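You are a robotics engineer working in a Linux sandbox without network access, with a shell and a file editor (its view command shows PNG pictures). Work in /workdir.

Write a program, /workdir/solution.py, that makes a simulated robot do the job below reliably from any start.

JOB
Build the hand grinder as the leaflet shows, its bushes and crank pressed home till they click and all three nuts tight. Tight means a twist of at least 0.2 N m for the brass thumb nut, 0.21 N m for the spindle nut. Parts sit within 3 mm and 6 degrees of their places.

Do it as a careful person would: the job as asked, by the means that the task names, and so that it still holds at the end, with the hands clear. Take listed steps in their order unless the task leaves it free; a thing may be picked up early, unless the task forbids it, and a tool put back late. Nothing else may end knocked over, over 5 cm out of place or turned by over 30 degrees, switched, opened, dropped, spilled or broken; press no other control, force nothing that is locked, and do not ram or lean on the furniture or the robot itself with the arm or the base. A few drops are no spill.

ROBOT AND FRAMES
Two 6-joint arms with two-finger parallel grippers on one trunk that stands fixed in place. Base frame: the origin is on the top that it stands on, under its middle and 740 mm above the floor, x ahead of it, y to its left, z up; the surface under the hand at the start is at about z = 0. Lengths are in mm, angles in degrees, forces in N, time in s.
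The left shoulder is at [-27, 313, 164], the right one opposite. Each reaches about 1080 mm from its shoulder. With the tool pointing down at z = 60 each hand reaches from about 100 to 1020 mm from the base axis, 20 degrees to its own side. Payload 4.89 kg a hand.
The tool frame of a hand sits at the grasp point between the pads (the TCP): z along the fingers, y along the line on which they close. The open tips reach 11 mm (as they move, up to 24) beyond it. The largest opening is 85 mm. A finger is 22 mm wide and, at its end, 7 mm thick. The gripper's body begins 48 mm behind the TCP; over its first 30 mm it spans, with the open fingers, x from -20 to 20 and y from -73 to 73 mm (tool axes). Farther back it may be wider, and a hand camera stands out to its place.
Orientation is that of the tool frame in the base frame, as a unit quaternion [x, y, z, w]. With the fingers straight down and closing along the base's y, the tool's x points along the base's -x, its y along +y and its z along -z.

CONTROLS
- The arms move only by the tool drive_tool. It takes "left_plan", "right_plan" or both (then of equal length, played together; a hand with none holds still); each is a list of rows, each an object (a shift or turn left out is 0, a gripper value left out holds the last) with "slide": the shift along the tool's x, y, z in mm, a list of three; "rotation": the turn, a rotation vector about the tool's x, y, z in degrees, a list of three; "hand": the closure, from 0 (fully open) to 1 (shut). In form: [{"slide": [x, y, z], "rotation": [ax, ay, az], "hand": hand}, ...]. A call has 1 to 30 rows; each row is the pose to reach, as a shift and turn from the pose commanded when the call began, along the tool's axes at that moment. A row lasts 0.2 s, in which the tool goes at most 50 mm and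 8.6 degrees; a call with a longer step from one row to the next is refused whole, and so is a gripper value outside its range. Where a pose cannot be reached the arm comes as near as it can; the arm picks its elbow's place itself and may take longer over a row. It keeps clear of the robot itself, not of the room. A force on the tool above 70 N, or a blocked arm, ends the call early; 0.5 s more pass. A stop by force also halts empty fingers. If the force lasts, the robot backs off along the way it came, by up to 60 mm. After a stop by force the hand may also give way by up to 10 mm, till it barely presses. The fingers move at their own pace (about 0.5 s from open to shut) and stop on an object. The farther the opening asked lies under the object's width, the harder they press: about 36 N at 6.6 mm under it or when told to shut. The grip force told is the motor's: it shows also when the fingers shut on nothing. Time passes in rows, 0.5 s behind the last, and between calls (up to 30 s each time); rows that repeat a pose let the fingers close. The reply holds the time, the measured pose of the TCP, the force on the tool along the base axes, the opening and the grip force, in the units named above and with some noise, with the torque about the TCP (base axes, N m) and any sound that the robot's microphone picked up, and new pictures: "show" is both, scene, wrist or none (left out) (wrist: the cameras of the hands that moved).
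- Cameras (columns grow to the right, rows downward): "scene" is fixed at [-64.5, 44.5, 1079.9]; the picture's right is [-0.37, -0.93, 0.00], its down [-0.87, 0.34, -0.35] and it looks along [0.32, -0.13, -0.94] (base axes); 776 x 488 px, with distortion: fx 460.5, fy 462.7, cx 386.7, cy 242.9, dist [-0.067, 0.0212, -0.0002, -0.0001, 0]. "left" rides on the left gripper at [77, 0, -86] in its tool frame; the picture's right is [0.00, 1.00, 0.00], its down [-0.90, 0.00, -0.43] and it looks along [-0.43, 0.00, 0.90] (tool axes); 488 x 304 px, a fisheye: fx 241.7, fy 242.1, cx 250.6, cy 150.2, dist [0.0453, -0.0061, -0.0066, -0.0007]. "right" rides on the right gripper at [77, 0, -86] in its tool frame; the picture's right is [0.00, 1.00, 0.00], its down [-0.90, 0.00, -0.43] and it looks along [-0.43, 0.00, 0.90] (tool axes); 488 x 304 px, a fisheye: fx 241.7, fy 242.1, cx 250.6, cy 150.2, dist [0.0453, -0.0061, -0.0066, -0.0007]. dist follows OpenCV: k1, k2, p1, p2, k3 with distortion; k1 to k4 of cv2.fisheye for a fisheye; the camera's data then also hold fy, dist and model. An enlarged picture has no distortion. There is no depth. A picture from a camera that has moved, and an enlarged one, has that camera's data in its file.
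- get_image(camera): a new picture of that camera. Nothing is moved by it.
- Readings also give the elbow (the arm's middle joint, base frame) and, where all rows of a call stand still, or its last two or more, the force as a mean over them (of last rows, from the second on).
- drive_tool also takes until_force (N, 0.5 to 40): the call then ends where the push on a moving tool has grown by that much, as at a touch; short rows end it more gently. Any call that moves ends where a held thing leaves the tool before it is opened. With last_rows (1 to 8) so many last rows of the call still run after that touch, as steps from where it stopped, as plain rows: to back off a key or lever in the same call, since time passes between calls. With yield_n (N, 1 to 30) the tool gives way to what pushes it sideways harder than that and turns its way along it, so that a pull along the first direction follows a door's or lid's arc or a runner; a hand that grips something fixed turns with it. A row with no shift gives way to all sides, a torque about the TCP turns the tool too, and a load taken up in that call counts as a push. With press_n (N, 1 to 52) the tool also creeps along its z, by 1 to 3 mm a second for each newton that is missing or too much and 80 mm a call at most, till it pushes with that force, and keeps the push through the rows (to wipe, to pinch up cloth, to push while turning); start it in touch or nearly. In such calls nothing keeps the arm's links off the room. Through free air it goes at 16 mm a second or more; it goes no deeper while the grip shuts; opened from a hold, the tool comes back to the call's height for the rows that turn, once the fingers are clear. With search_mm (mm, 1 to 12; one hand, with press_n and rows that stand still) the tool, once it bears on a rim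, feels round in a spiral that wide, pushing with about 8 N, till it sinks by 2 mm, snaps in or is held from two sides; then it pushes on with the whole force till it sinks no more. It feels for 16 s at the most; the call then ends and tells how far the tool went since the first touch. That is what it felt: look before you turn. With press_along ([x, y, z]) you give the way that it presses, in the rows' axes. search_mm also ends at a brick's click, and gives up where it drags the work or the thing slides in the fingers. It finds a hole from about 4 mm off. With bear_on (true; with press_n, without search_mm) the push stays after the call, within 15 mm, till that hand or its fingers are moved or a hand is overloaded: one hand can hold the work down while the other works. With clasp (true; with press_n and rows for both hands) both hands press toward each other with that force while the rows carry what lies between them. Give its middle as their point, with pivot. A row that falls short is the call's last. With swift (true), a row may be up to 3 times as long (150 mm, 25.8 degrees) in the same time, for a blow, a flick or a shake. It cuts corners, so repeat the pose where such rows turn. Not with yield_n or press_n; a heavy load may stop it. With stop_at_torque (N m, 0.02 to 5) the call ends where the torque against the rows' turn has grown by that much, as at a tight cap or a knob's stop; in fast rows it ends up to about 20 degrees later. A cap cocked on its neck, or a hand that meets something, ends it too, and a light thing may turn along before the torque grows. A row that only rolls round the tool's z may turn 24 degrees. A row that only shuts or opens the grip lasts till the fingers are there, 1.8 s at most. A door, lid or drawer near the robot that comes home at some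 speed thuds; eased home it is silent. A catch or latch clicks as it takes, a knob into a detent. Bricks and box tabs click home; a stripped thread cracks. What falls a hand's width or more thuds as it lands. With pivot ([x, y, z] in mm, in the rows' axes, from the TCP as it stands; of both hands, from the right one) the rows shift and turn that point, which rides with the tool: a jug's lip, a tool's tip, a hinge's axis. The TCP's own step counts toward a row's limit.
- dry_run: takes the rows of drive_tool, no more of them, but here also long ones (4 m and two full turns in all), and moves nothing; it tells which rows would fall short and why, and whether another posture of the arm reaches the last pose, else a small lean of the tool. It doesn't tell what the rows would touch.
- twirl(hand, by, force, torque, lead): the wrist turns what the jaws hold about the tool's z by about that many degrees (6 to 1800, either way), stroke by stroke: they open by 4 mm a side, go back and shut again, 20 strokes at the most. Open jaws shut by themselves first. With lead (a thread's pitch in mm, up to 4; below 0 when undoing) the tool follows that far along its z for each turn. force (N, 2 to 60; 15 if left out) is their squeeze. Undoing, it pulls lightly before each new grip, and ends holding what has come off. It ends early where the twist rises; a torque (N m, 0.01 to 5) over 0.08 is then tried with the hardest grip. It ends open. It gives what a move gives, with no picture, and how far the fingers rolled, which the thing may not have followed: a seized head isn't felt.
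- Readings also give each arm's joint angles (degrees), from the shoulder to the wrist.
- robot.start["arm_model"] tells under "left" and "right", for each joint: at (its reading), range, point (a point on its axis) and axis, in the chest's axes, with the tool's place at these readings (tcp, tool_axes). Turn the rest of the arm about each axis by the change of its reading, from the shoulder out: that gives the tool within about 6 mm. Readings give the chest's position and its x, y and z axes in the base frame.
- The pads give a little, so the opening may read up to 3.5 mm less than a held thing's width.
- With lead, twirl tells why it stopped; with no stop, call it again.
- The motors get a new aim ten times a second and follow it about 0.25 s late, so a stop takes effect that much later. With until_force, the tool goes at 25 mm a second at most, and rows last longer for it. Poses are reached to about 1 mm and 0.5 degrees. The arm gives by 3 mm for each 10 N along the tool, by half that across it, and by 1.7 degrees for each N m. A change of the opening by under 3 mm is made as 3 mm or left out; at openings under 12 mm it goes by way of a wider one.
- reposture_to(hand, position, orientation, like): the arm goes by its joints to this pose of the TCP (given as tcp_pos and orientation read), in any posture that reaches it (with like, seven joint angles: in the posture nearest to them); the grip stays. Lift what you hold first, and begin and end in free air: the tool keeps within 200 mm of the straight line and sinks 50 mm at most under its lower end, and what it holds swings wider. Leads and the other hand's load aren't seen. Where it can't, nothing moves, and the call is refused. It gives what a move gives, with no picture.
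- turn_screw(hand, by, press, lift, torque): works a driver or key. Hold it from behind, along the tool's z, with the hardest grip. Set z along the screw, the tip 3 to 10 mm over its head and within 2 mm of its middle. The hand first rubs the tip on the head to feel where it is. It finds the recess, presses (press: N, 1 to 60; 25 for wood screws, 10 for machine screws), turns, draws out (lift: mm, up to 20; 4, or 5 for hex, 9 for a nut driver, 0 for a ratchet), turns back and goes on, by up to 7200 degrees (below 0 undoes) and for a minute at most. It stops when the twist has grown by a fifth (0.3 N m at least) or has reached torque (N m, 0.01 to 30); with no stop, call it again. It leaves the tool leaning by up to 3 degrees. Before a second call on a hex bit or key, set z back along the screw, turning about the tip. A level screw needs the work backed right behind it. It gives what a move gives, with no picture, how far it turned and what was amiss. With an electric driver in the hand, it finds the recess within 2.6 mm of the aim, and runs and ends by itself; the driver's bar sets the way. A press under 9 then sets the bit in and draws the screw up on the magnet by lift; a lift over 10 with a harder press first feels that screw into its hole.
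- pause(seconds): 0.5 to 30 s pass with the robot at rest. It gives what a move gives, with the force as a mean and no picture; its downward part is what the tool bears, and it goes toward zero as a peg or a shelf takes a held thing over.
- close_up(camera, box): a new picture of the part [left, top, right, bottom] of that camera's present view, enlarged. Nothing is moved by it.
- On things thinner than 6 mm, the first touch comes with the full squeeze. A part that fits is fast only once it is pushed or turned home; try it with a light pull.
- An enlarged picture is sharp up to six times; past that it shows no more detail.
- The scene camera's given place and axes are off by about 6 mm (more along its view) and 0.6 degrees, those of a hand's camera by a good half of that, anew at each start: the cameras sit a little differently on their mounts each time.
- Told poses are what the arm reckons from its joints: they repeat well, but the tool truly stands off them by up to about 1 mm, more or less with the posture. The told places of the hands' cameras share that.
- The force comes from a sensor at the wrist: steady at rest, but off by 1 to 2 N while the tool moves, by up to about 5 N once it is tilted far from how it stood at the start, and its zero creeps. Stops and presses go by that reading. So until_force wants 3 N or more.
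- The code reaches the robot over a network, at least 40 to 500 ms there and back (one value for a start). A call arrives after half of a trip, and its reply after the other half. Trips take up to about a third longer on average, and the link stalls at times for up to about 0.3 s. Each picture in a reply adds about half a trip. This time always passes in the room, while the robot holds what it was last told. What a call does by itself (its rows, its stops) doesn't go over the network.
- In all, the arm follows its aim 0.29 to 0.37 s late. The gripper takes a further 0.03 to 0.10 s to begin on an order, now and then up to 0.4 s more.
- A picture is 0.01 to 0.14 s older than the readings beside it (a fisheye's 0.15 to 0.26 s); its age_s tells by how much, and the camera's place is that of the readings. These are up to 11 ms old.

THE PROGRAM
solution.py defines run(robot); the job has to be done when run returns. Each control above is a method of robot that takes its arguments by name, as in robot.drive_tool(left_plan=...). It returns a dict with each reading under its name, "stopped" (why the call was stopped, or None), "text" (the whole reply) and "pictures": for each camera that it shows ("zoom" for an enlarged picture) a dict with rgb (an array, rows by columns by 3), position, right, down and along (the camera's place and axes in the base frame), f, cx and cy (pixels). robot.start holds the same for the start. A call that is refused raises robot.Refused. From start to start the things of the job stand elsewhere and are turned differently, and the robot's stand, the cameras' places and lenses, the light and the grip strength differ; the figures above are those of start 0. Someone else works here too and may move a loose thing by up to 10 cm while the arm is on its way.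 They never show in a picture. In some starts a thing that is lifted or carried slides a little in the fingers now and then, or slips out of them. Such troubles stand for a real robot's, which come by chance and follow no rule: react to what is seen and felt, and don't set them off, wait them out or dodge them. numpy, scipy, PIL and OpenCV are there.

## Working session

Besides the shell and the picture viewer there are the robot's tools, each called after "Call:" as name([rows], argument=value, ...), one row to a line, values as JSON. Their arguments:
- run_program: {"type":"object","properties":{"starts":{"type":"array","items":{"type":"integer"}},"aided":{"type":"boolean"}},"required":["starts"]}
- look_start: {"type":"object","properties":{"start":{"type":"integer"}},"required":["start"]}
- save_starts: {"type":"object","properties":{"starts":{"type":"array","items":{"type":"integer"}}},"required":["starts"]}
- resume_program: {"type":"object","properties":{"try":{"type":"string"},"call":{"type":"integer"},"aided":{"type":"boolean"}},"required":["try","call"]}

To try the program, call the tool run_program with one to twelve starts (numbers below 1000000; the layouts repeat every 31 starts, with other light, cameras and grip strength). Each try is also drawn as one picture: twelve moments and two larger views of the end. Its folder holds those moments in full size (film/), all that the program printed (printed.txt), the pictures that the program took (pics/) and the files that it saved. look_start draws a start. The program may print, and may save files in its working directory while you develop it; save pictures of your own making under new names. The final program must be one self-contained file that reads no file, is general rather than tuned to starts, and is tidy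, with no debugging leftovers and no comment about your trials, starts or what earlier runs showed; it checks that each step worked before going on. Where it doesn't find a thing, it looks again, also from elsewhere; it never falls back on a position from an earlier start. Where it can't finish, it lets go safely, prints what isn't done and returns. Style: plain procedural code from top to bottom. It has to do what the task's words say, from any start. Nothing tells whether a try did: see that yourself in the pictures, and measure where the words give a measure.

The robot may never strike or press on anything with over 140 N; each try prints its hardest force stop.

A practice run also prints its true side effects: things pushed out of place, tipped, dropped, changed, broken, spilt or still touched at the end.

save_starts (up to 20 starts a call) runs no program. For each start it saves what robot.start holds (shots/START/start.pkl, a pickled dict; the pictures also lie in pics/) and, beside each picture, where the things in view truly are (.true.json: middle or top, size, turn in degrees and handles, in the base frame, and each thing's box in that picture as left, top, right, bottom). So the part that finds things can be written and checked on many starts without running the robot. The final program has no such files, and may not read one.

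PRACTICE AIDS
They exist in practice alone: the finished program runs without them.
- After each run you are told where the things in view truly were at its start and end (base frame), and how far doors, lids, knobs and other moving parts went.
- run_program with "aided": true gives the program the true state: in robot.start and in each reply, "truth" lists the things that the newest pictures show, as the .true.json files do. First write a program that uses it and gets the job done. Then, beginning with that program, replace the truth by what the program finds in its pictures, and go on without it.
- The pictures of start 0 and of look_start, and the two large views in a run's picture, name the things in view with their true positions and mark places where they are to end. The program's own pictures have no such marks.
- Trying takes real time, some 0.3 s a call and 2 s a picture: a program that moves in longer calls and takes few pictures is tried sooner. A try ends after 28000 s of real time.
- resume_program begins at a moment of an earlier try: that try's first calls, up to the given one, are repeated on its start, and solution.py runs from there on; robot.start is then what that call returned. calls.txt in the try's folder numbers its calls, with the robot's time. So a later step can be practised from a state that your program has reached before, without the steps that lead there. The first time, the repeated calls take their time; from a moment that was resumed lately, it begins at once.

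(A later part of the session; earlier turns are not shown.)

```bash
cd /workdir; cat src/70_steps.py
```

```text
# ------------------------------------------------------------------ the steps of the leaflet
# A seat tells how deep a part goes in, how much of that is left to press or screw, how far the part
# is turned to and fro to ease it in, and the turns that it may have on the bed.

SEATS = {
    "bush": (14, 13, 0, ANY), "pinion": (17, 0, 6, ANY), "double gear": (17, 0, 8, ANY), "drive gear": (17, 0, 8, ANY),
    "pillar": (83, 0, 6, ANY), "bridge": (61, 0, 0.3, (0, 180)), "thumb nut": (17, 7.5, 0, ANY),
    "flange": (49, 0, 6, ANY), "stone": (41, 0, 6, ANY), "tool rest": (47, 0, 1, (0, 180)),
    "crank": (15, 13, 0, (180,)), "spindle nut": (17, 7.5, 0, ANY),
}
STEPS = [
    ("bush", (46, 0, 15)), ("bush", (0, 0, 15)), ("bush", (-46, 0, 15)), ("pinion", (46, 0, 20.2)),
    ("double gear", (0, 0, 20.2)), ("pillar", (92, 0, 14.4)), ("pillar", (-92, 0, 14.4)),
    ("drive gear", (-46, 0, 20.2)), ("bridge", (0, 0, 70.6)), ("thumb nut", (92, 0, 80.8)),
    ("thumb nut", (-92, 0, 80.8)), ("flange", (46, 0, 83)), ("stone", (46, 0, 91)), ("flange", (46, 0, 107.3)),
    ("spindle nut", (46, 0, 115.3)), ("tool rest", (46, -44, 14.6)), ("crank", (-46, 0, 98)),
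]
TO_DO = []
TIGHT = 0.4  # N m
LEAD, STROKE = 1.25, 30.0


def take(robot, part, plan):
    """Grips a part as planned, if it is still there; tells whether the hand holds it."""
    hand, width = plan["hand"], plan["width"]
    arm, part["pose"] = ARMS[hand], plan["pose"]
    make_way(robot, hand, [part["pose"][:3, 3], plan["seats"][0][:3, 3]])
    if not is_calibrated(hand):
        calibrate(robot, hand, part)
    set_gap(robot, hand, width + 12)
    if not travel(robot, hand, backed(part["pose"] @ plan["grip"], plan["back"])):
        return False
    middle, radius = bulk(part)
    give = (1.5, 1.5, 0.1, 0.01, 0.01, 0.01 if part["name"] in ROUND else 1.5)
    if measure([look(robot, hand, middle, radius + 10)], part, 3, give) < 0.45:
        part["pose"] = plan["pose"]
        return False
    goal = part["pose"] @ plan["grip"]
    go_straight(robot, hand, backed(goal, plan["back"] - 12))
    if not go_straight(robot, hand, goal, 5, until_force=8) or apart(arm["tool"], goal)[0] < 1.5:
        set_gap(robot, hand, 0, 4)
        if -5 < arm["gap"] - width < 2.5:
            arm["load"] = part, inverse(arm["tool"]) @ part["pose"]
            return True
    let_go(robot, hand, width + 12, plan["back"])
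    return False


def let_go(robot, hand, gap, back):
    arm = ARMS[hand]
    arm["load"] = None
    set_gap(robot, hand, gap)
    go_straight(robot, hand, backed(arm["aim"], back), 15)


def refit_load(robot, hand, side_views=()):
    """Sees how the part sits in the fingers, in which it may have slid; tells whether that is clear."""
    arm = ARMS[hand]
    part, axes = arm["load"][0], arm["tool"][:3, :3]
    middle, radius = bulk(part)
    views, shape, others, fits = [*side_views, look(robot, hand, middle, radius + 15)], part["shape"], neighbours(part), []
    for reach, turn in ((0, 0), (24, 0), (24, -10), (24, 10), (24, -22), (24, 22), (24, -36), (24, 36)):
        pose = arm["tool"] @ frame((0, 0, 15), (0, turn, 0)) @ frame((0, 0, -15)) @ arm["load"][1]
        give = (3, 0.6, 3, 0.3, 8, 1) if reach else (1, 0.6, 0.4, 0.3, 1, 1)
        part["pose"] = slide_to_edges(views[0], shape, pose, axes.T[[0, 2]], reach, others) if reach else pose
        for _ in range(2):
            read_teeth(views, part, others)
            part["pose"] = fit(views, shape, part["pose"], np.array(give), axes, others)
        agreed = np.mean([support(view, shape, part["pose"], others) for view in views])
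        fits.append((agreed - 0.025 * bool(reach) - abs(turn) / 500, part["pose"]))
        if len(fits) > 1 and max(agreed for agreed, _ in fits) > 0.75:
            break
    agreed, part["pose"] = max(fits, key=lambda fitted: fitted[0])
    read_teeth(views, part, others)
    arm["load"] = part, inverse(arm["tool"]) @ part["pose"]
    return agreed > 0.35


def locate_bed(robot, hand, spot):
    """Measures the bed anew from where the hand is; gives the view, or None if the bed isn't there."""
    bed, other = named("bed")[0], ARMS[OTHER[hand]]
    view, before = look(robot, hand, spot, 110), bed["pose"]
    view["blockers"] += [(hand_shape(other["gap"]) + WRIST_SHAPE, other["tool"])] * bool(other["load"])
    for reach in (0, 14):
        bed["pose"] = raised(before, -before[2, 3])
        if measure([view], bed, reach, (2, 2, 0.3, 0.01, 0.01, 1.5)) > 0.45:
            return view
    bed["pose"] = before
    return None


def look_from_side(robot, hand):
    """A view of a hand's load from the other hand, set right by the bed in it; in a list that may be empty."""
    arm, bed = ARMS[hand], named("bed")[0]
    part, known_pose = arm["load"][0], bed["pose"]
    middle, points = bulk(part)[0], apply(arm["load"][1], part_skin(part["name"])[::3])

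    def worth(tool):
        eye = (inverse(arm["tool"]) @ tool @ CAMERA_MOUNT)[:3, 3]
        shown = ~hidden(hand_shape(arm["gap"]) + WRIST_SHAPE, points, eye)
        return shown.mean() ** 2 * size(np.cross(eye, CAMERA_MOUNT[:3, 3])) / size(eye) ** 1.5

    tools = [viewpoint(middle, far, yaw, slant, 14) for far, yaw, slant in product((240, 320), range(0, 360, 20), (65, 45))]
    view = (go_to_one(robot, OTHER[hand], sorted(tools, key=worth, reverse=True))
            and locate_bed(robot, OTHER[hand], middle * (1, 1, 0.7)))
    make_way(robot, hand, [middle])
    if not view:
        return []
    view["pose"], bed["pose"] = known_pose @ inverse(bed["pose"]) @ view["pose"], known_pose
    return [view]


def seek_bed(robot):
    """Finds the bed again after it has been moved."""
    bed = named("bed")[0]
    views = watch(robot, bench_points(bed["pose"][:3, 3], 200, 40), 380, least=3)
    found = find_bed(views)
    if not found:
        raise Trouble("the bed isn't found")
    bed["pose"] = found["pose"]
    measure(views, bed, 6, (4, 4, 0.1, 0.01, 0.01, 4))


def bring(robot, hand, seats, back, rise):
    """Carries the load to above one of the seats; gives that seat's number, or None."""
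    arm = ARMS[hand]
    tools = [seat @ inverse(arm["load"][1]) for seat in seats]
    for _, k in islice(ranked(hand, tools, arm["gap"] + 8, standing(), back, rise), 5):
        if travel(robot, hand, raised(tools[k], rise)):
            return k
    return None


def sink(robot, hand, goal, force):
    """Lowers the load toward the goal till it bears on something; gives how much of the way is left."""
    arm = ARMS[hand]
    go_straight(robot, hand, raised(goal, min(arm["aim"][2, 3] - goal[2, 3], 12)), 4.5, until_force=force) \
        or go_straight(robot, hand, raised(goal, -2.5), 3, until_force=force)
    return arm["tool"][2, 3] - goal[2, 3]


def set_down(robot, hand, back, places):
    """Puts the load down on the first of these places that can be reached, and lets go of it."""
    arm = ARMS[hand]

    def feasible(place):
        return raised(place, max(4 - lowest(place @ inverse(arm["load"][1]), arm["gap"]), 0))

    k = bring(robot, hand, [feasible(place) for place in places], back, 30)
    if k is None:
        return False
    refit_load(robot, hand)
    goal = feasible(places[k]) @ inverse(arm["load"][1])
    go_straight(robot, hand, raised(goal, 12), 15)
    sink(robot, hand, goal, 4)
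    let_go(robot, hand, arm["gap"] + 12, back)
    return True


def insert(robot, hand, place, back):
    """Lowers the load into its place on the bed and eases it in; gives the seat, or None if it isn't in."""
    arm, bed = ARMS[hand], named("bed")[0]
    part = arm["load"][0]
    depth, rest, wiggle, turns = SEATS[part["name"]]
    depth = min(depth, 131 - place[2])
    seats = [frame(place, (0, 0, turn)) for turn in turns]
    for attempt in range(4):
        k = bring(robot, hand, [bed["pose"] @ seat for seat in seats], back, depth + 12)
        if k is None:
            return None
        if not locate_bed(robot, hand, apply(bed["pose"], place)):
            seek_bed(robot)
            continue
        held = arm["load"][1]
        if attempt or tilt_of(arm["tool"]) < 150 or not refit_load(robot, hand) or max(apart(held, arm["load"][1])) > 5:
            arm["load"], part["pose"] = (part, held), arm["tool"] @ held
            if not refit_load(robot, hand, look_from_side(robot, hand)):
                continue
        goal = bed["pose"] @ seats[k] @ inverse(arm["load"][1])
        if arm_room(hand, goal) < 0 or hand_points(goal, arm["gap"])[:, 2].min() < 1:
            continue
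        go_straight(robot, hand, raised(goal, max(depth + 4, arm["aim"][2, 3] - goal[2, 3] - 8)), 15)
        left = sink(robot, hand, goal, 4 if "nut" in part["name"] else 8)
        if attempt and left > depth - 1:
            drive(robot, hand, [{}] * 3, press_n=8, search_mm=4, press_along=(-arm["aim"][2, :3]).tolist())
            goal[:2, 3] = arm["aim"][:2, 3]
            left = sink(robot, hand, goal, 4)
        for push in (4, 6, 8, 10):
            if left < rest + 1.2 or left > depth - 1:
                break
            axis = apply(bed["pose"], place)
            poses = [frame(axis, (0, 0, wiggle * share * push / 4)) @ frame(-axis) @ arm["aim"]
                     for share in (0.35, 0.7, 0.35, 0, -0.35, -0.7, -0.35, 0, 0, 0)]
            drive(robot, hand, rows_to(hand, poses), press_n=push, press_along=(-arm["aim"][2, :3]).tolist())
            left = arm["tool"][2, 3] - goal[2, 3]
        threadless = "nut" in part["name"] and left < 2
        if left < min(rest + 2, depth - 1) and not threadless:
            return seats[k]
        go_straight(robot, hand, raised(goal, depth + 12), 8)
        if threadless:
            arm["load"] = part, arm["load"][1] @ upside_down(part["name"])
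            part["pose"] = arm["tool"] @ arm["load"][1]
            return None
    return None


def height_over(robot, hand, part, seat):
    """How far above its seat a part stands, as the hand's camera sees it; infinite if it isn't there."""
    bed, before = named("bed")[0], part["pose"]
    view = locate_bed(robot, hand, apply(bed["pose"] @ seat, top_of(part["name"]) / 2 * UP))
    if view:
        place, fits = bed["pose"] @ seat, []
        for rise in (1, 8, 15):
            part["pose"] = slide_to_edges(view, part["shape"], raised(place, rise), [UP, 0 * UP], 4, neighbours(part))
            give = (0.3, 0.3, 2, 0.5, 0.5, 0.01 if part["name"] in ROUND else 3)
            fits.append((measure([view], part, 0, give), part["pose"]))
        agreed, part["pose"] = max(fits, key=lambda fitted: fitted[0])
        if agreed > 0.45:
            return part["pose"][2, 3] - place[2, 3]
    part["pose"] = before
    return np.inf


def sits(robot, hand, part, seat, limit):
    """Whether a part stands no higher than this above its seat; in doubt it is looked at from other sides."""
    for turn in (70, 140, None):
        if height_over(robot, hand, part, seat) < limit:
            return True
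        spot = apply(named("bed")[0]["pose"] @ seat, top_of(part["name"]) / 2 * UP)
        yaw = heading(-ARMS[hand]["aim"][:2, 0])
        if turn is None or not go_to_one(robot, hand, [
                viewpoint(spot, far, yaw + side * more, slant, 14)
                for slant, far, more, side in product((40, 25), (200, 260), (turn, 105), (1, -1))]):
            return False


def stand_over(robot, tools, gap, things, back):
    """Brings a hand, opened so far, to behind the best of these poses; gives the hand and the pose."""
    spots = [tools[0][:3, 3]]
    options = [(cost + effort(hand, tools[k]) / 2, hand, tools[k]) for hand in SIDE if is_calibrated(hand)
               for cost, k in islice(ranked(hand, tools, gap, things, back, back, parking(OTHER[hand], spots)[0]), 8)]
    for _, hand, tool in sorted(options, key=lambda option: option[0])[:8]:
        make_way(robot, hand, spots)
        set_gap(robot, hand, gap)
        if travel(robot, hand, backed(tool, back)):
            return hand, tool
    raise Trouble("no hand gets to its place")


def press_home(robot, part, seat):
    """Presses a bush or the crank into its seat with the shut fingers; tells whether it clicked home."""
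    for force in (35, 45):
        place = named("bed")[0]["pose"] @ seat
        tools = [pointing_down(place[:3, 3] + (22 + tip_reach(0)) * UP, yaw) for yaw in ANY]
        hand, tool = stand_over(robot, tools, 0, standing(part), max(part["pose"][2, 3] - place[2, 3], 0) + 8)
        reply = drive(robot, hand, [{}] * 12, press_n=force)
        high = ARMS[hand]["tool"][2, 3] - tool[2, 3]
        go_straight(robot, hand, raised(tool, 40))
        if abs(high) < (2.5 if "heard" in reply["text"] else 0.9 if force > 40 else 0):
            return True
    return False


def twirl_down(robot, hand, lowest_tool):
    """Turns the nut between the fingers till it is tight or sinks no more; tells whether it is tight."""
    arm = ARMS[hand]
    for _ in range(5):
        before = arm["tool"][2, 3]
        turn = float(np.clip((before - lowest_tool) * 360 / LEAD, 180, 1800))
        told = take_readings(robot.twirl(hand=hand, by=turn, force=15, torque=TIGHT, lead=LEAD))["text"]
        arm["aim"] = arm["tool"]
        if "stopped" in told or before - arm["tool"][2, 3] < 0.3 or arm["tool"][2, 3] < lowest_tool:
            break
    slipped_at = re.search(r"at about ([\d.]+) N m", told)
    return "rose to the torque" in told or bool(slipped_at) and float(slipped_at[1]) > 0.7 * TIGHT


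def between_arms(hand, tool, other):
    """The least distance between the links of an arm and the links and the hand of the other."""
    mine, others = links(hand, posture(hand, tool)), links(OTHER[hand], posture(OTHER[hand], other))
    others = np.vstack([others, np.c_[hand_points(other, 60)[::12], np.zeros(len(hand_skin(60)[::12]))]])
    return (cdist(mine[:, :3], others[:, :3]) - mine[:, 3:] - others[:, 3]).min()


def stone_holds(nut, gap, step):
    """Ways for a hand to turn the nut while the other grips the stone from the side: hand and both poses."""
    stone, things, options = named("bed")[0]["pose"] @ frame(dict(STEPS)["stone"]), standing(), []
    strokes = [frame(turn=(0, 0, turn)) for turn in np.linspace(0, STROKE, 4)]
    for hand in filter(is_calibrated, SIDE):
        holder, away, holds = OTHER[hand], parking(OTHER[hand], [stone[:3, 3]])[0], []
        tools = [tool for tool in (nut @ frame(turn=(0, 0, yaw)) for yaw in ANY)
                 if min(arm_room(hand, pose, away) for pose in (tool, tool @ strokes[-1], backed(tool, 130))) > 0]
        for yaw, pitch in product(range(0, 360, step), (-76, -69, -62, -55, 76, 90)) if tools else ():
            side = stone @ frame(turn=(0, 0, yaw)) @ grip_pose(6, 56, pitch, 7.5)
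            free = min(arm_room(holder, backed(side, far), backed(nut, 200)) for far in (0, 70))
            room = min(room_at(hand_points(backed(side, far), 68), 0, things) for far in (0, 20, 40, 70)) if free > 0 else 0
            holds += [(150 / (room + 1) + 150 / (free + 8), side)] if room > 1.5 else []
        for cost, side in sorted(holds, key=lambda option: option[0])[:20]:
            pairs = []
            for tool in tools:
                free = min(between_arms(hand, tool, side), between_arms(holder, side, tool), AMPLE + 10) - 10
                if free > 0 and min(arm_room(holder, backed(side, 70), backed(tool, 130)),
                                    arm_room(hand, backed(tool, 130), backed(side, 70))) > 0:
                    swept = [new_thing("hand", tool @ stroke, hand_shape(gap) + WRIST_SHAPE) for stroke in strokes]
                    room = room_at(hand_points(side, 62), 0, swept)
                    pairs += [(cost + 150 / room + 150 / (free + 8), hand, tool, side)] if room > 3 else []
            options += sorted(pairs, key=lambda option: option[0])[:1]
    return [option[1:] for option in sorted(options, key=lambda option: option[0])]


def hold_stone(robot, hand, tool, side):
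    """Brings a hand to above the nut and lets the other grip the stone; tells whether it holds it."""
    holder = OTHER[hand]
    make_way(robot, hand, [tool[:3, 3]])
    set_gap(robot, holder, 68)
    if not (travel(robot, hand, backed(tool, 130)) and travel(robot, holder, backed(side, 70))
            and reachable(robot, holder, line(ARMS[holder]["aim"], side, 10))):
        return False
    go_straight(robot, holder, backed(side, 50))
    if not go_straight(robot, holder, side, 5, until_force=8):
        set_gap(robot, holder, 0, 4)
        if abs(ARMS[holder]["gap"] - 55) < 4 and reachable(robot, hand, line(ARMS[hand]["aim"], tool, 10)):
            return True
    let_go(robot, holder, 68, 70)
    return False


def wrench(robot, hand, tool, gap, lowest_tool):
    """Turns the nut in short strokes and feels the twist at the end of each; tells whether it is tight."""
    arm, turns, firm = ARMS[hand], np.linspace(0, STROKE, 7)[1:].tolist(), 0
    if go_straight(robot, hand, tool, 5, until_force=8):
        return False
    for _ in range(12 + int(max(tool[2, 3] - lowest_tool, 0) * 360 / STROKE / LEAD)):
        idle = arm["twist"]
        set_gap(robot, hand, 0, 4)
        drive(robot, hand, [{"rotation": [0, 0, turn]} for turn in turns + [STROKE] * 3])
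        twist = arm["twist"] - idle
        set_gap(robot, hand, gap, 3)
        firm += twist > 0.7 * TIGHT
        if twist > TIGHT or firm > 1:
            return True
        down = STROKE * LEAD / 360 * bool(arm["tool"][2, 3] > lowest_tool)
        drive(robot, hand, [{"rotation": [0, 0, -turn], "slide": [0, 0, down]} for turn in turns + [STROKE] * 2])
    return False


def tighten_held(robot, part, seat, grip, gap):
    """Tightens the nut on the spindle, which turns along unless its stone is held; tells whether it is tight."""
    place = named("bed")[0]["pose"] @ seat
    nut = raised(place, max(part["pose"][2, 3] - place[2, 3], 0)) @ grip
    for hand, tool, side in (option for step in (10, 3) for option in stone_holds(nut, gap, step)[:5]):
        set_gap(robot, hand, gap)
        if hold_stone(robot, hand, tool, side):
            go_straight(robot, hand, backed(tool, 24), 15)
            tight = wrench(robot, hand, tool, gap, (place @ grip)[2, 3])
            go_straight(robot, hand, backed(tool, 130), 15)
            let_go(robot, OTHER[hand], 68, 70)
            make_way(robot, hand, [place[:3, 3]])
            if tight:
                return hand
    raise Trouble("the spindle nut can't be tightened")


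def tighten(robot, part, seat):
    """Screws a nut down; tells whether it is tight in its place."""
    width, bed = HOLDS[part["name"]][0]["width"], named("bed")[0]
    grip, on_spindle = grip_pose(8, width, 0), part["name"] == "spindle nut"
    for _ in range(4):
        place = raised(bed["pose"] @ seat, max(part["pose"][2, 3] - seat[2, 3], 0))
        tools = [place @ frame(turn=(0, 0, yaw)) @ grip for yaw in ANY]
        hand, tool = stand_over(robot, tools, width + 8, standing(part), 24)
        if height_over(robot, hand, part, seat) < np.inf:
            tool = frame(part["pose"][:3, 3] - place[:3, 3]) @ tool
        go_straight(robot, hand, tool, 5, until_force=8)
        tight = twirl_down(robot, hand, (seat @ grip)[2, 3] - (0.5 if on_spindle else 2))
        let_go(robot, hand, max(width + 8, ARMS[hand]["gap"]), 40)
        if on_spindle and sits(robot, hand, part, seat, 12):
            hand, tight = tighten_held(robot, part, seat, grip, width + 8), True
        if sits(robot, hand, part, seat, 2.5 if tight else 12) == tight:
            return tight
    return False


def build_in(part, seat):
    """Makes a part one with the bed."""
    bed = named("bed")[0]
    for prism in part["shape"]:
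        ends = np.sort(apply(seat, [(*prism["at"], prism["low"]), (*prism["at"], prism["high"])])[:, 2])
        bed["shape"].append({**prism, "at": apply(seat, (*prism["at"], 0))[:2], "low": ends[0], "high": ends[1],
                             "phase": prism["phase"] + heading(seat[:2, 0])})
    bed.pop("ball", None)
    forget(part)


def recover(robot, hand, seats, gap):
    """Looks for the part that has slipped out of a hand; gives its seat if it has fallen into that."""
    arm, bed = ARMS[hand], named("bed")[0]
    part, arm["load"] = arm["load"][0], None
    set_gap(robot, hand, gap)
    go_straight(robot, hand, backed(arm["aim"], 50), 15)
    for seat in sorted(seats, key=lambda seat: sum(apart(bed["pose"] @ seat, part["pose"])))[:1]:
        above = size((bed["pose"] @ seat - part["pose"])[:2, 3]) < 12
        if above and sits(robot, hand, part, seat, SEATS[part["name"]][1] + 2.8):
            return seat
    forget(part)
    go_straight(robot, hand, raised(arm["aim"], max(140 - lowest(arm["aim"], 0), 0)))
    set_gap(robot, hand, 85)
    for radius in (130, 320, 900):
        if any(found["name"] == part["name"] for found in restock(robot, bulk(part)[0], radius, [part["name"]])):
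            break
    return None


def put_in(robot, part, place, spoilt):
    """Takes a part to its place, if any, or else to a better spot on the bench; gives the seat that it is in."""
    name, bed = part["name"], named("bed")[0]
    depth, rest, _, turns = SEATS[name]
    seats = [frame(place, (0, 0, turn)) for turn in turns if place]
    direct = place and plan_move(part, [bed["pose"] @ seat for seat in seats], min(depth, 131 - place[2]) + 12, spoilt)
    plan = direct or plan_relay(part, spoilt)
    if plan is None:
        spoilt.clear()
        restock(robot, bulk(part)[0], 130)
        return None
    hand, back = plan["hand"], plan["back"]
    spoilt.append((hand, plan["pose"] @ plan["grip"]))
    try:
        if not take(robot, part, plan):
            return None
        go_straight(robot, hand, raised(ARMS[hand]["aim"], 24), 8)
        seat = insert(robot, hand, place, back) if direct else None
        if seat is not None:
            let_go(robot, hand, plan["width"] + 7, back + 10)
            return seat if sits(robot, hand, part, seat, rest + 2.8) else None
        places = free_places(part, resting(name, 180 * (part["pose"][2, 2] < -0.5), 0)) if direct else plan["seats"]
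        if not set_down(robot, hand, back, places) and not set_down(robot, hand, back, [plan["pose"]]):
            raise Trouble(f"the {name} can't be put down")
        return None
    except Slipped:
        spoilt.pop()
        return recover(robot, hand, seats, plan["width"] + 7)


def mount(robot, name, place):
    """Does one step: fetches a part, puts it in its place, makes it fast and checks it."""
    spoilt = []
    for _ in range(12):
        part = fetch(robot, name)
        seat = put_in(robot, part, place, spoilt)
        if seat is not None and (not SEATS[name][1] or (tighten if "nut" in name else press_home)(robot, part, seat)):
            build_in(part, seat)
            return
    raise Trouble(f"the {name} doesn't go into its place")


# ------------------------------------------------------------------ making room for the shoulders


def shoulder_room(points):
    """How far points keep from the rings that the housings of the shoulders sweep."""
    out = np.array([np.linalg.norm((points - foot(hand))[:, :2], axis=1) for hand in SIDE])
    return np.hypot(out - HOUSING_ASIDE, points[:, 2] - SHOULDER).min() - HOUSING


def in_the_way():
    """The loose parts that keep an arm from swinging."""
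    return [part for part in standing() if part["name"] in SEATS
            and shoulder_room(apply(part["pose"], part_skin(part["name"]))) < 0]


def clear_shoulders(robot):
    """Moves the loose parts that keep an arm from swinging to free spots; tells whether there were any."""
    spoilt, count = [], len(in_the_way())
    for attempt in range(3 * count):
        parts = in_the_way()
        part = parts and inspect(robot, parts[attempt % len(parts)])
        if any(part is other for other in in_the_way()):
            put_in(robot, part, None, spoilt)
    return count > 0


def shift_bed(robot):
    """Slides the bed a little by its socket if the grinder would keep an arm from swinging; tells whether it did."""
    bed = named("bed")[0]
    grinder = np.vstack([apply(raised(frame(place, (0, 0, SEATS[name][3][0])), SEATS[name][1]), part_skin(name)[::3])
                         for name, place in STEPS if place[2] > 70])

    def room(move):
        beside = room_at(apply(bed["pose"] @ move, part_skin("bed")[::3]), 0, standing(bed) + [MAST, FEET])
        return min(shoulder_room(apply(bed["pose"] @ move, grinder)), beside - 3)

    if shoulder_room(apply(bed["pose"], grinder)) > 3:
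        return False
    move = max((frame(shift, (0, 0, turn)) for shift in shift_grid(42, (0,), 7) for turn in (-20, 0, 20)),
               key=lambda move: room(move) - sum(apart(move, np.eye(4))) / 20)
    grips = [frame((46, -44, 0), (0, 0, turn)) @ grip_pose(38, 22, pitch) for turn in range(0, 360, 90) for pitch in (0, 25, -25)]
    hand, tool = stand_over(robot, [bed["pose"] @ grip for grip in grips], 36, standing(), 45)
    grip = inverse(bed["pose"]) @ tool
    if locate_bed(robot, hand, bed["pose"][:3, 3]):
        go_straight(robot, hand, backed(bed["pose"] @ grip, 32))
        if not go_straight(robot, hand, bed["pose"] @ grip, 5, until_force=8):
            set_gap(robot, hand, 0, 4)
            go_straight(robot, hand, raised(bed["pose"] @ move @ grip, 2), 4, until_force=38)
            moved = ARMS[hand]["tool"] @ inverse(grip)
            bed["pose"] = frame(moved[:3, 3] * (1, 1, 0), (0, 0, heading(moved[:2, 0])))
        let_go(robot, hand, 36, 45)
    return True
```

```bash
cd /workdir; cat src/56_watch.py src/90_run.py
```

```text
# ------------------------------------------------------------------ keeping track of the bench

SPREAD = 680.0  # the parts of the job lie no farther than this to either side of the bed


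def forget(thing):
    THINGS[:] = [other for other in THINGS if other is not thing]


def known(*but):
    """The things whose looks are known, without these."""
    return [thing for thing in standing(*but) if thing["name"] in (*SHAPES, "leaflet")]


def is_calibrated(hand):
    return ARMS[hand]["slack"] < 2


def open_bench(points, spread=SPREAD):
    """Which points lie over the open bench, within this spread of the bed."""
    flat = np.reshape(points, (-1, 3)) * (1, 1, 0)
    free = (flat[:, 0] > -40) & (distance(MAST["shape"], flat + 10 * UP) > 15)
    for hand in SIDE:
        free &= np.linalg.norm(flat - foot(hand), axis=1) > 75
    for wall in named("wall"):
        free &= flat[:, 0] < wall["pose"][0, 3] - 12
    for bed in named("bed"):
        free &= np.abs(flat[:, 1] - bed["pose"][1, 3]) < spread
    for leaf in named("leaflet"):
        for z in range(0, 270, 30):
            free &= distance(leaf["shape"], apply(inverse(leaf["pose"]), flat + z * UP)) > 8
    return free.reshape(np.shape(points)[:-1])


def bench_points(middle, radius, step):
    points = shift_grid(radius, (10,), step) + (*middle[:2], 0)
    return points[open_bench(points)]


def would_see(hand, tool, other, points, far):
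    """Which points a hand's camera would see from a pose."""
    camera, balls = tool @ CAMERA_MOUNT, body(hand, tool, other)
    x, y, z = apply(inverse(camera), points).T
    seen = (np.abs(x) < 0.7 * z) & (y > -0.7 * z) & (y < 0.08 * z) & (x ** 2 + y ** 2 + z ** 2 < (1.35 * far) ** 2)
    rays, middles = points[seen] - camera[:3, 3], balls[:, :3] - camera[:3, 3]
    lengths = np.linalg.norm(rays, axis=1)
    ahead = middles @ rays.T / lengths
    aside = (middles ** 2).sum(1)[:, None] - ahead ** 2 + (ahead - np.clip(ahead, 0, lengths)) ** 2
    seen[seen] = (aside > (balls[:, 3:] + 15) ** 2).all(0)
    return seen


def shows(view, points, far=np.inf):
    """Which points a view shows from no more than about this far."""
    near = np.linalg.norm(points - view["pose"][:3, 3], axis=1) < 1.4 * far
    return near & (seen_at(view, view["label"], points[None])[0] > 0)


def watch(robot, points, far, views=(), least=1, fixed=None, blockers=()):
    """More views, till each point is shown from two sides or no view adds so many points at least.

    With fixed, only that hand looks, and its arm doesn't swing. The views have to see past the blockers.
    """
    views, tries = list(views), np.full(len(points), 3)
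    near, hands = cdist(points, points) < far / 3, [fixed] if fixed else list(SIDE)
    swing = posture(hands[0], ARMS[hands[0]]["aim"])[0]
    while True:
        shown = [(view["pose"][:3, 3], unblocked(points, shows(view, points, far), view["pose"][:3, 3], blockers))
                 for view in views]
        owed = sum((seen for _, seen in shown), np.zeros(len(points))) < 2
        wanted = owed & (tries > 0)
        counts = wanted * near[:, wanted].sum(1)
        if not (counts >= least).any():
            return views
        away = cdist(points, [ARMS[hand]["aim"][:3, 3] for hand in hands]).min(1)
        group = near[(counts * (counts >= least) / (away + far)).argmax()] & wanted
        spot, tries = points[group].mean(0), tries - group
        for hand in sorted(hands, key=lambda hand: size(spot - foot(hand)) + 300 * (not is_calibrated(hand))):
            other = ARMS[OTHER[hand]]["aim"] if fixed else parking(OTHER[hand], [spot])[0]
            options = []
            for more, yaw, slant in product((1, 1.2), range(0, 360, 30), (-30, -15, 15, 30, 45)):
                tool = viewpoint(spot, far * more, yaw, slant, 14)
                if fixed:
                    tool = tool_of(hand, np.r_[swing, posture(hand, tool)[1:]])
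                gained, camera = owed & would_see(hand, tool, other, points, far), (tool @ CAMERA_MOUNT)[:3, 3]
                for eye, seen in shown:
                    gained &= ~seen | (size(eye - camera) > 0.55 * far * more)
                if gained[group].mean() > 0.5 and unblocked(points, gained, camera, blockers).sum() >= least:
                    cost = effort(hand, tool) + 30 * more + max(90 - lowest(tool, 60), 0)
                    options.append((gained.sum() / cost, tool))
            options.sort(key=lambda option: -option[0])
            if options and not fixed:
                make_way(robot, hand, [spot])
            if go_to_one(robot, hand, [tool for _, tool in options]):
                middle = points.mean(0)
                radius = np.linalg.norm(points - middle, axis=1).max() + 30
                views.append(read_colours(look(robot, hand, middle if radius < 0.6 * far else None, radius)))
                break
        else:
            tries[group] = 0


def take_stock(views, middle, radius, wanted=()):
    """Brings the list of things up to what the views show round a spot; gives the parts that are new.

    What is doubtful is first taken for one of the wanted parts.
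    """
    def within(points):
        return np.linalg.norm((points - middle)[..., :2], axis=-1) < radius

    unexplained(views, [])
    for thing in standing():
        centre = bulk(thing)[0]
        if thing["name"] in SEATS and within(centre) and any(shows(view, centre[None]) for view in views):
            doubtful = wanted and (thing["sure"] < 0.6 or thing["name"] not in dict(TO_DO))
            if doubtful or compare(views, thing["name"], thing["pose"], 4)["sure"] < 0.3:
                forget(thing)
    unexplained(views, known())
    parts = [part for names in (wanted, list(dict(TO_DO)))
             for part in find_parts(views, names, lambda at: within(at) and open_bench(at))]
    for box in named("clutter"):
        wood, other = votes(views, (box["pose"][:3, 3] + 5 * UP)[None, None])
        if wood > 1 + other or any(size((bulk(box)[0] - bulk(part)[0])[:2]) < 20 for part in parts):
            forget(box)
    explain(views, named("clutter"))
    THINGS.extend(parts + find_clutter(views, lambda at: within(at) & open_bench(at, 1200)))
    return parts


def restock(robot, middle, radius, wanted=()):
    """Looks at the bench round a spot again; gives the parts that are new."""
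    far, bed = min(220 + radius / 2, 380), named("bed")[0]
    points = bench_points(middle, radius, far / 10)
    points[distance(bed["shape"], apply(inverse(bed["pose"]), points)) < 0, 2] += 14
    points = points[distance(bed["shape"], apply(inverse(bed["pose"]), points)) > 5]
    views = watch(robot, points, far, least=2, blockers=[(bed["shape"], bed["pose"])])
    return take_stock(views, middle, radius + 20, wanted) if views else []


def find_bed(views):
    """The bed as the views show it, or None."""
    unexplained(views, named("leaflet"))
    beds = [thing for thing in find_parts(views, ["bed", "bridge"], lambda at: 0 < at[0] < 650) if thing["name"] == "bed"]
    return max(beds, key=lambda bed: bed["sure"], default=None)


def wall_at(x):
    return new_thing("wall", frame((x, 0, 0)), [bar(100, 2000, 0, 1500, "paper", 58)])


def near_a_foot(spot):
    return open_bench(spot) and min(size((spot - foot(hand))[:2]) for hand in SIDE) < 350


def look_at_feet(robot):
    """Finds what stands near the feet of the arms before these swing; gives the views."""
    THINGS.extend([new_thing("unknown", frame(), [bar(300, 2000, 0, 275, "paper", 630)]), wall_at(690)])
    views = [read_colours(look(robot, hand)) for hand in SIDE]
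    for hand in SIDE:
        views = watch(robot, bench_points(foot(hand), 240, 40), 460, views, 3, fixed=hand)
    unexplained(views, [])
    for thing, hand in product(find_parts(views, ["bed", "bridge"], near_a_foot), SIDE):
        views = watch(robot, bench_points(bulk(thing)[0], 140, 40), 460, views, 3, fixed=hand)
    unexplained(views, [])
    THINGS.extend(find_parts(views, list(SHAPES), near_a_foot))
    return views


def survey(robot, views=()):
    """Looks the whole bench over, calibrates the cameras on the bed and finds anew all that stands there."""
    for thing in standing(*named("unknown"), *named("wall"), *named("leaflet")):
        thing["name"] = "glimpse"
    for radius in (600, 1100):
        views = watch(robot, bench_points((250, 0), radius, 50), 460, views, 8)
        bed = find_bed(views)
        if bed and bed["sure"] > 0.6:
            break
    if not bed:
        raise Trouble("the bed isn't found")
    THINGS.append(bed)
    middle = bed["pose"][:3, 3]
    views = watch(robot, bench_points(middle, 900, 50), 460, views, 4)
    unexplained(views, [])
    beyond = [bar(half, 1000, 0, high, "paper", 1060 - half, middle[1] + side * (SPREAD + 1020))
              for half, high in ((300, 275), (450, 90)) for side in (-1, 1)]
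    THINGS[:] = [bed, new_thing("unknown", frame(), beyond), wall_at(find_wall(views)),
                 *find_leaflet(views, middle[1]), *named("glimpse")]
    for hand in sorted(SIDE, key=lambda hand: size(middle - foot(hand))):
        if size(middle - foot(hand)) < 850 and not is_calibrated(hand):
            make_way(robot, hand, [middle])
            calibrate(robot, hand, bed)
    for view in views:
        view.update(pose=view["tool"] @ ARMS[view["hand"]]["mount"], slack=ARMS[view["hand"]]["slack"] + 0.5)
    THINGS[:] = standing(*named("glimpse")) + find_racks(views, middle[1])
    take_stock(views, middle, 1300)


def stands_out(view, part):
    """Whether little of a part's own colour lies round it, so that it isn't just a patch on a larger thing."""
    pixel = size(bulk(part)[0] - view["pose"][:3, 3]) / view["f"]
    inner, outer = np.zeros((2, *view["label"].shape), np.uint8)
    for _, polygon in patches(view, part["shape"], part["pose"]):
        fill(inner, polygon, 1, int(2 / pixel) + 1)
        fill(outer, polygon, 1, int(10 / pixel) + 2)
    ring = view["left"][outer > inner]
    return (WORTH[MAIN_COLOUR.get(part["name"], "grey")][ring] > 0.6).sum() < 0.3 * len(ring)


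def confirm(views, part):
    """Finds how a part lies in close views, by outline and then by edges; tells whether they bear it out."""
    name, middle, best = part["name"], apply(part["pose"], part_skin(part["name"]).mean(0)), (-np.inf, 0)
    heights, guesses = levels(middle), {}
    unexplained(views, known(part))
    for pose, _ in resting_poses(name):
        guess = compare(views, name, frame(middle * (1, 1, 0)) @ pose, 20, heights, 1.8)
        rest = tuple(np.round(pose[2, :3], 2))
        guesses[rest] = max(guesses.get(rest, guess), guess, key=merit)
    upright = grounded(name, guesses[0, 0, 1]["pose"])
    guesses = [*sorted(guesses.values(), key=merit, reverse=True)[:2], compare(views, name, part["pose"], 6),
               *(compare(views, name, raised(upright, z), 14) for z in (0, RACK_TOP))]
    for turn, guess, leaning in product((0, 6, -6), guesses, (False, True)):
        level = abs(guess["pose"][2, 2]) > 0.999
        if level and leaning or turn and (level or best[1] > 0.55):
            continue
        if not (level and name in ROUND):
            guess = turned_to_fit(views, guess, np.eye(3) if leaning else [UP], (10, 5, 2))
        low = underside(name, guess["pose"])
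        firm = [z for z in (0, RACK_TOP) if not leaning and abs(low - z) < (2.5 if level else 6)]
        part["pose"] = frame(middle, turn * UP) @ frame(-middle) @ raised(guess["pose"], firm[0] - low if firm else 0)
        give = (4, 4, 0.1, 0.01, 0.01) if firm and level else (4, 4, 4, 4, 4) if leaning else (4, 4, 4, 1, 1)
        if not level:
            shafts, wheels = ([p for p in part["shape"] if bool(p["teeth"]) == toothed] for toothed in (False, True))
            for reach in (4, 2):
                others = neighbours(part) + [(wheels, part["pose"])]
                part["pose"] = fit(views, shafts, part["pose"], np.array([*give, 4]), others=others, reach=reach)
        agreed = measure(views, part, 2 * level, (*give, 0.01 if level and name in ROUND else 4))
        sure = compare(views, name, part["pose"], 2)["sure"]
        best = max(best, (agreed + sure / 2, agreed, sure, part["pose"]), key=lambda fitted: fitted[0])
        if agreed > 0.75 and sure > 0.6:
            break
    _, agreed, part["sure"], part["pose"] = best
    unexplained(views, named("bed") + named("leaflet"))
    return agreed > 0.66 or agreed > 0.45 and part["sure"] > 0.35 and any(stands_out(view, part) for view in views)


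def inspect(robot, part):
    """Looks closely at what is taken for a part; gives the part that really is there, or None."""
    middle, radius = bulk(part)
    points = apply(part["pose"], part_skin(part["name"]))
    views = watch(robot, points[::len(points) // 16], 160 + radius, least=5, blockers=neighbours(part))
    if not views:
        part["name"] = "clutter"
        return None
    if confirm(views, part):
        return part
    forget(part)
    found = None
    for other in take_stock(views, middle, radius + 15):
        if confirm(views, other):
            found = other if other["name"] == part["name"] else found
        else:
            other["name"] = "clutter"
    if not any(size((bulk(thing)[0] - middle)[:2]) < 25 for thing in THINGS):
        restock(robot, middle, 130)
    return found


def fetch(robot, name):
    """A loose part of this name, closely measured: one that is surely seen, and the nearest to the bed."""
    middle = named("bed")[0]["pose"][:3, 3]
    for last in (False, False, True):
        for _ in range(5):
            parts = sorted(named(name), key=lambda part: size(bulk(part)[0] - middle) + 3000 * max(0.7 - part["sure"], 0))
            part = parts and inspect(robot, parts[0])
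            if part:
                return part
        if not last:
            restock(robot, middle, 900, [name])
    raise Trouble(f"no {name} is found")


def clear_hands(robot):
    """Puts down what a hand still holds and parks both arms."""
    for hand, arm in ARMS.items():
        try:
            if arm["load"]:
                part = arm["load"][0]
                if not set_down(robot, hand, 40, free_places(part, resting(part["name"], 0, 0))):
                    sink(robot, hand, raised(arm["aim"], -lowest(arm["aim"], arm["gap"], arm["load"])), 4)
                    let_go(robot, hand, arm["gap"] + 12, 40)
            elif arm["grip"] > 10 and arm["gap"] > 3:
                let_go(robot, hand, arm["gap"] + 12, 70)
        except Slipped:
            arm["load"] = None
    for hand in SIDE:
        make_way(robot, hand, [bed["pose"][:3, 3] for bed in named("bed")] or [np.array([300.0, 0, 0])])


def run(robot):
    wake(robot)
    TO_DO[:] = STEPS
    try:
        survey(robot, look_at_feet(robot))
        if shift_bed(robot) | clear_shoulders(robot):
            survey(robot)
        while TO_DO:
            clear_shoulders(robot)
            mount(robot, *TO_DO[0])
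            TO_DO.pop(0)
    except (Trouble, robot.Refused) as trouble:
        print(f"Stopped: {trouble}. Not done: {', '.join(name for name, _ in TO_DO)}.")
    clear_hands(robot)
```

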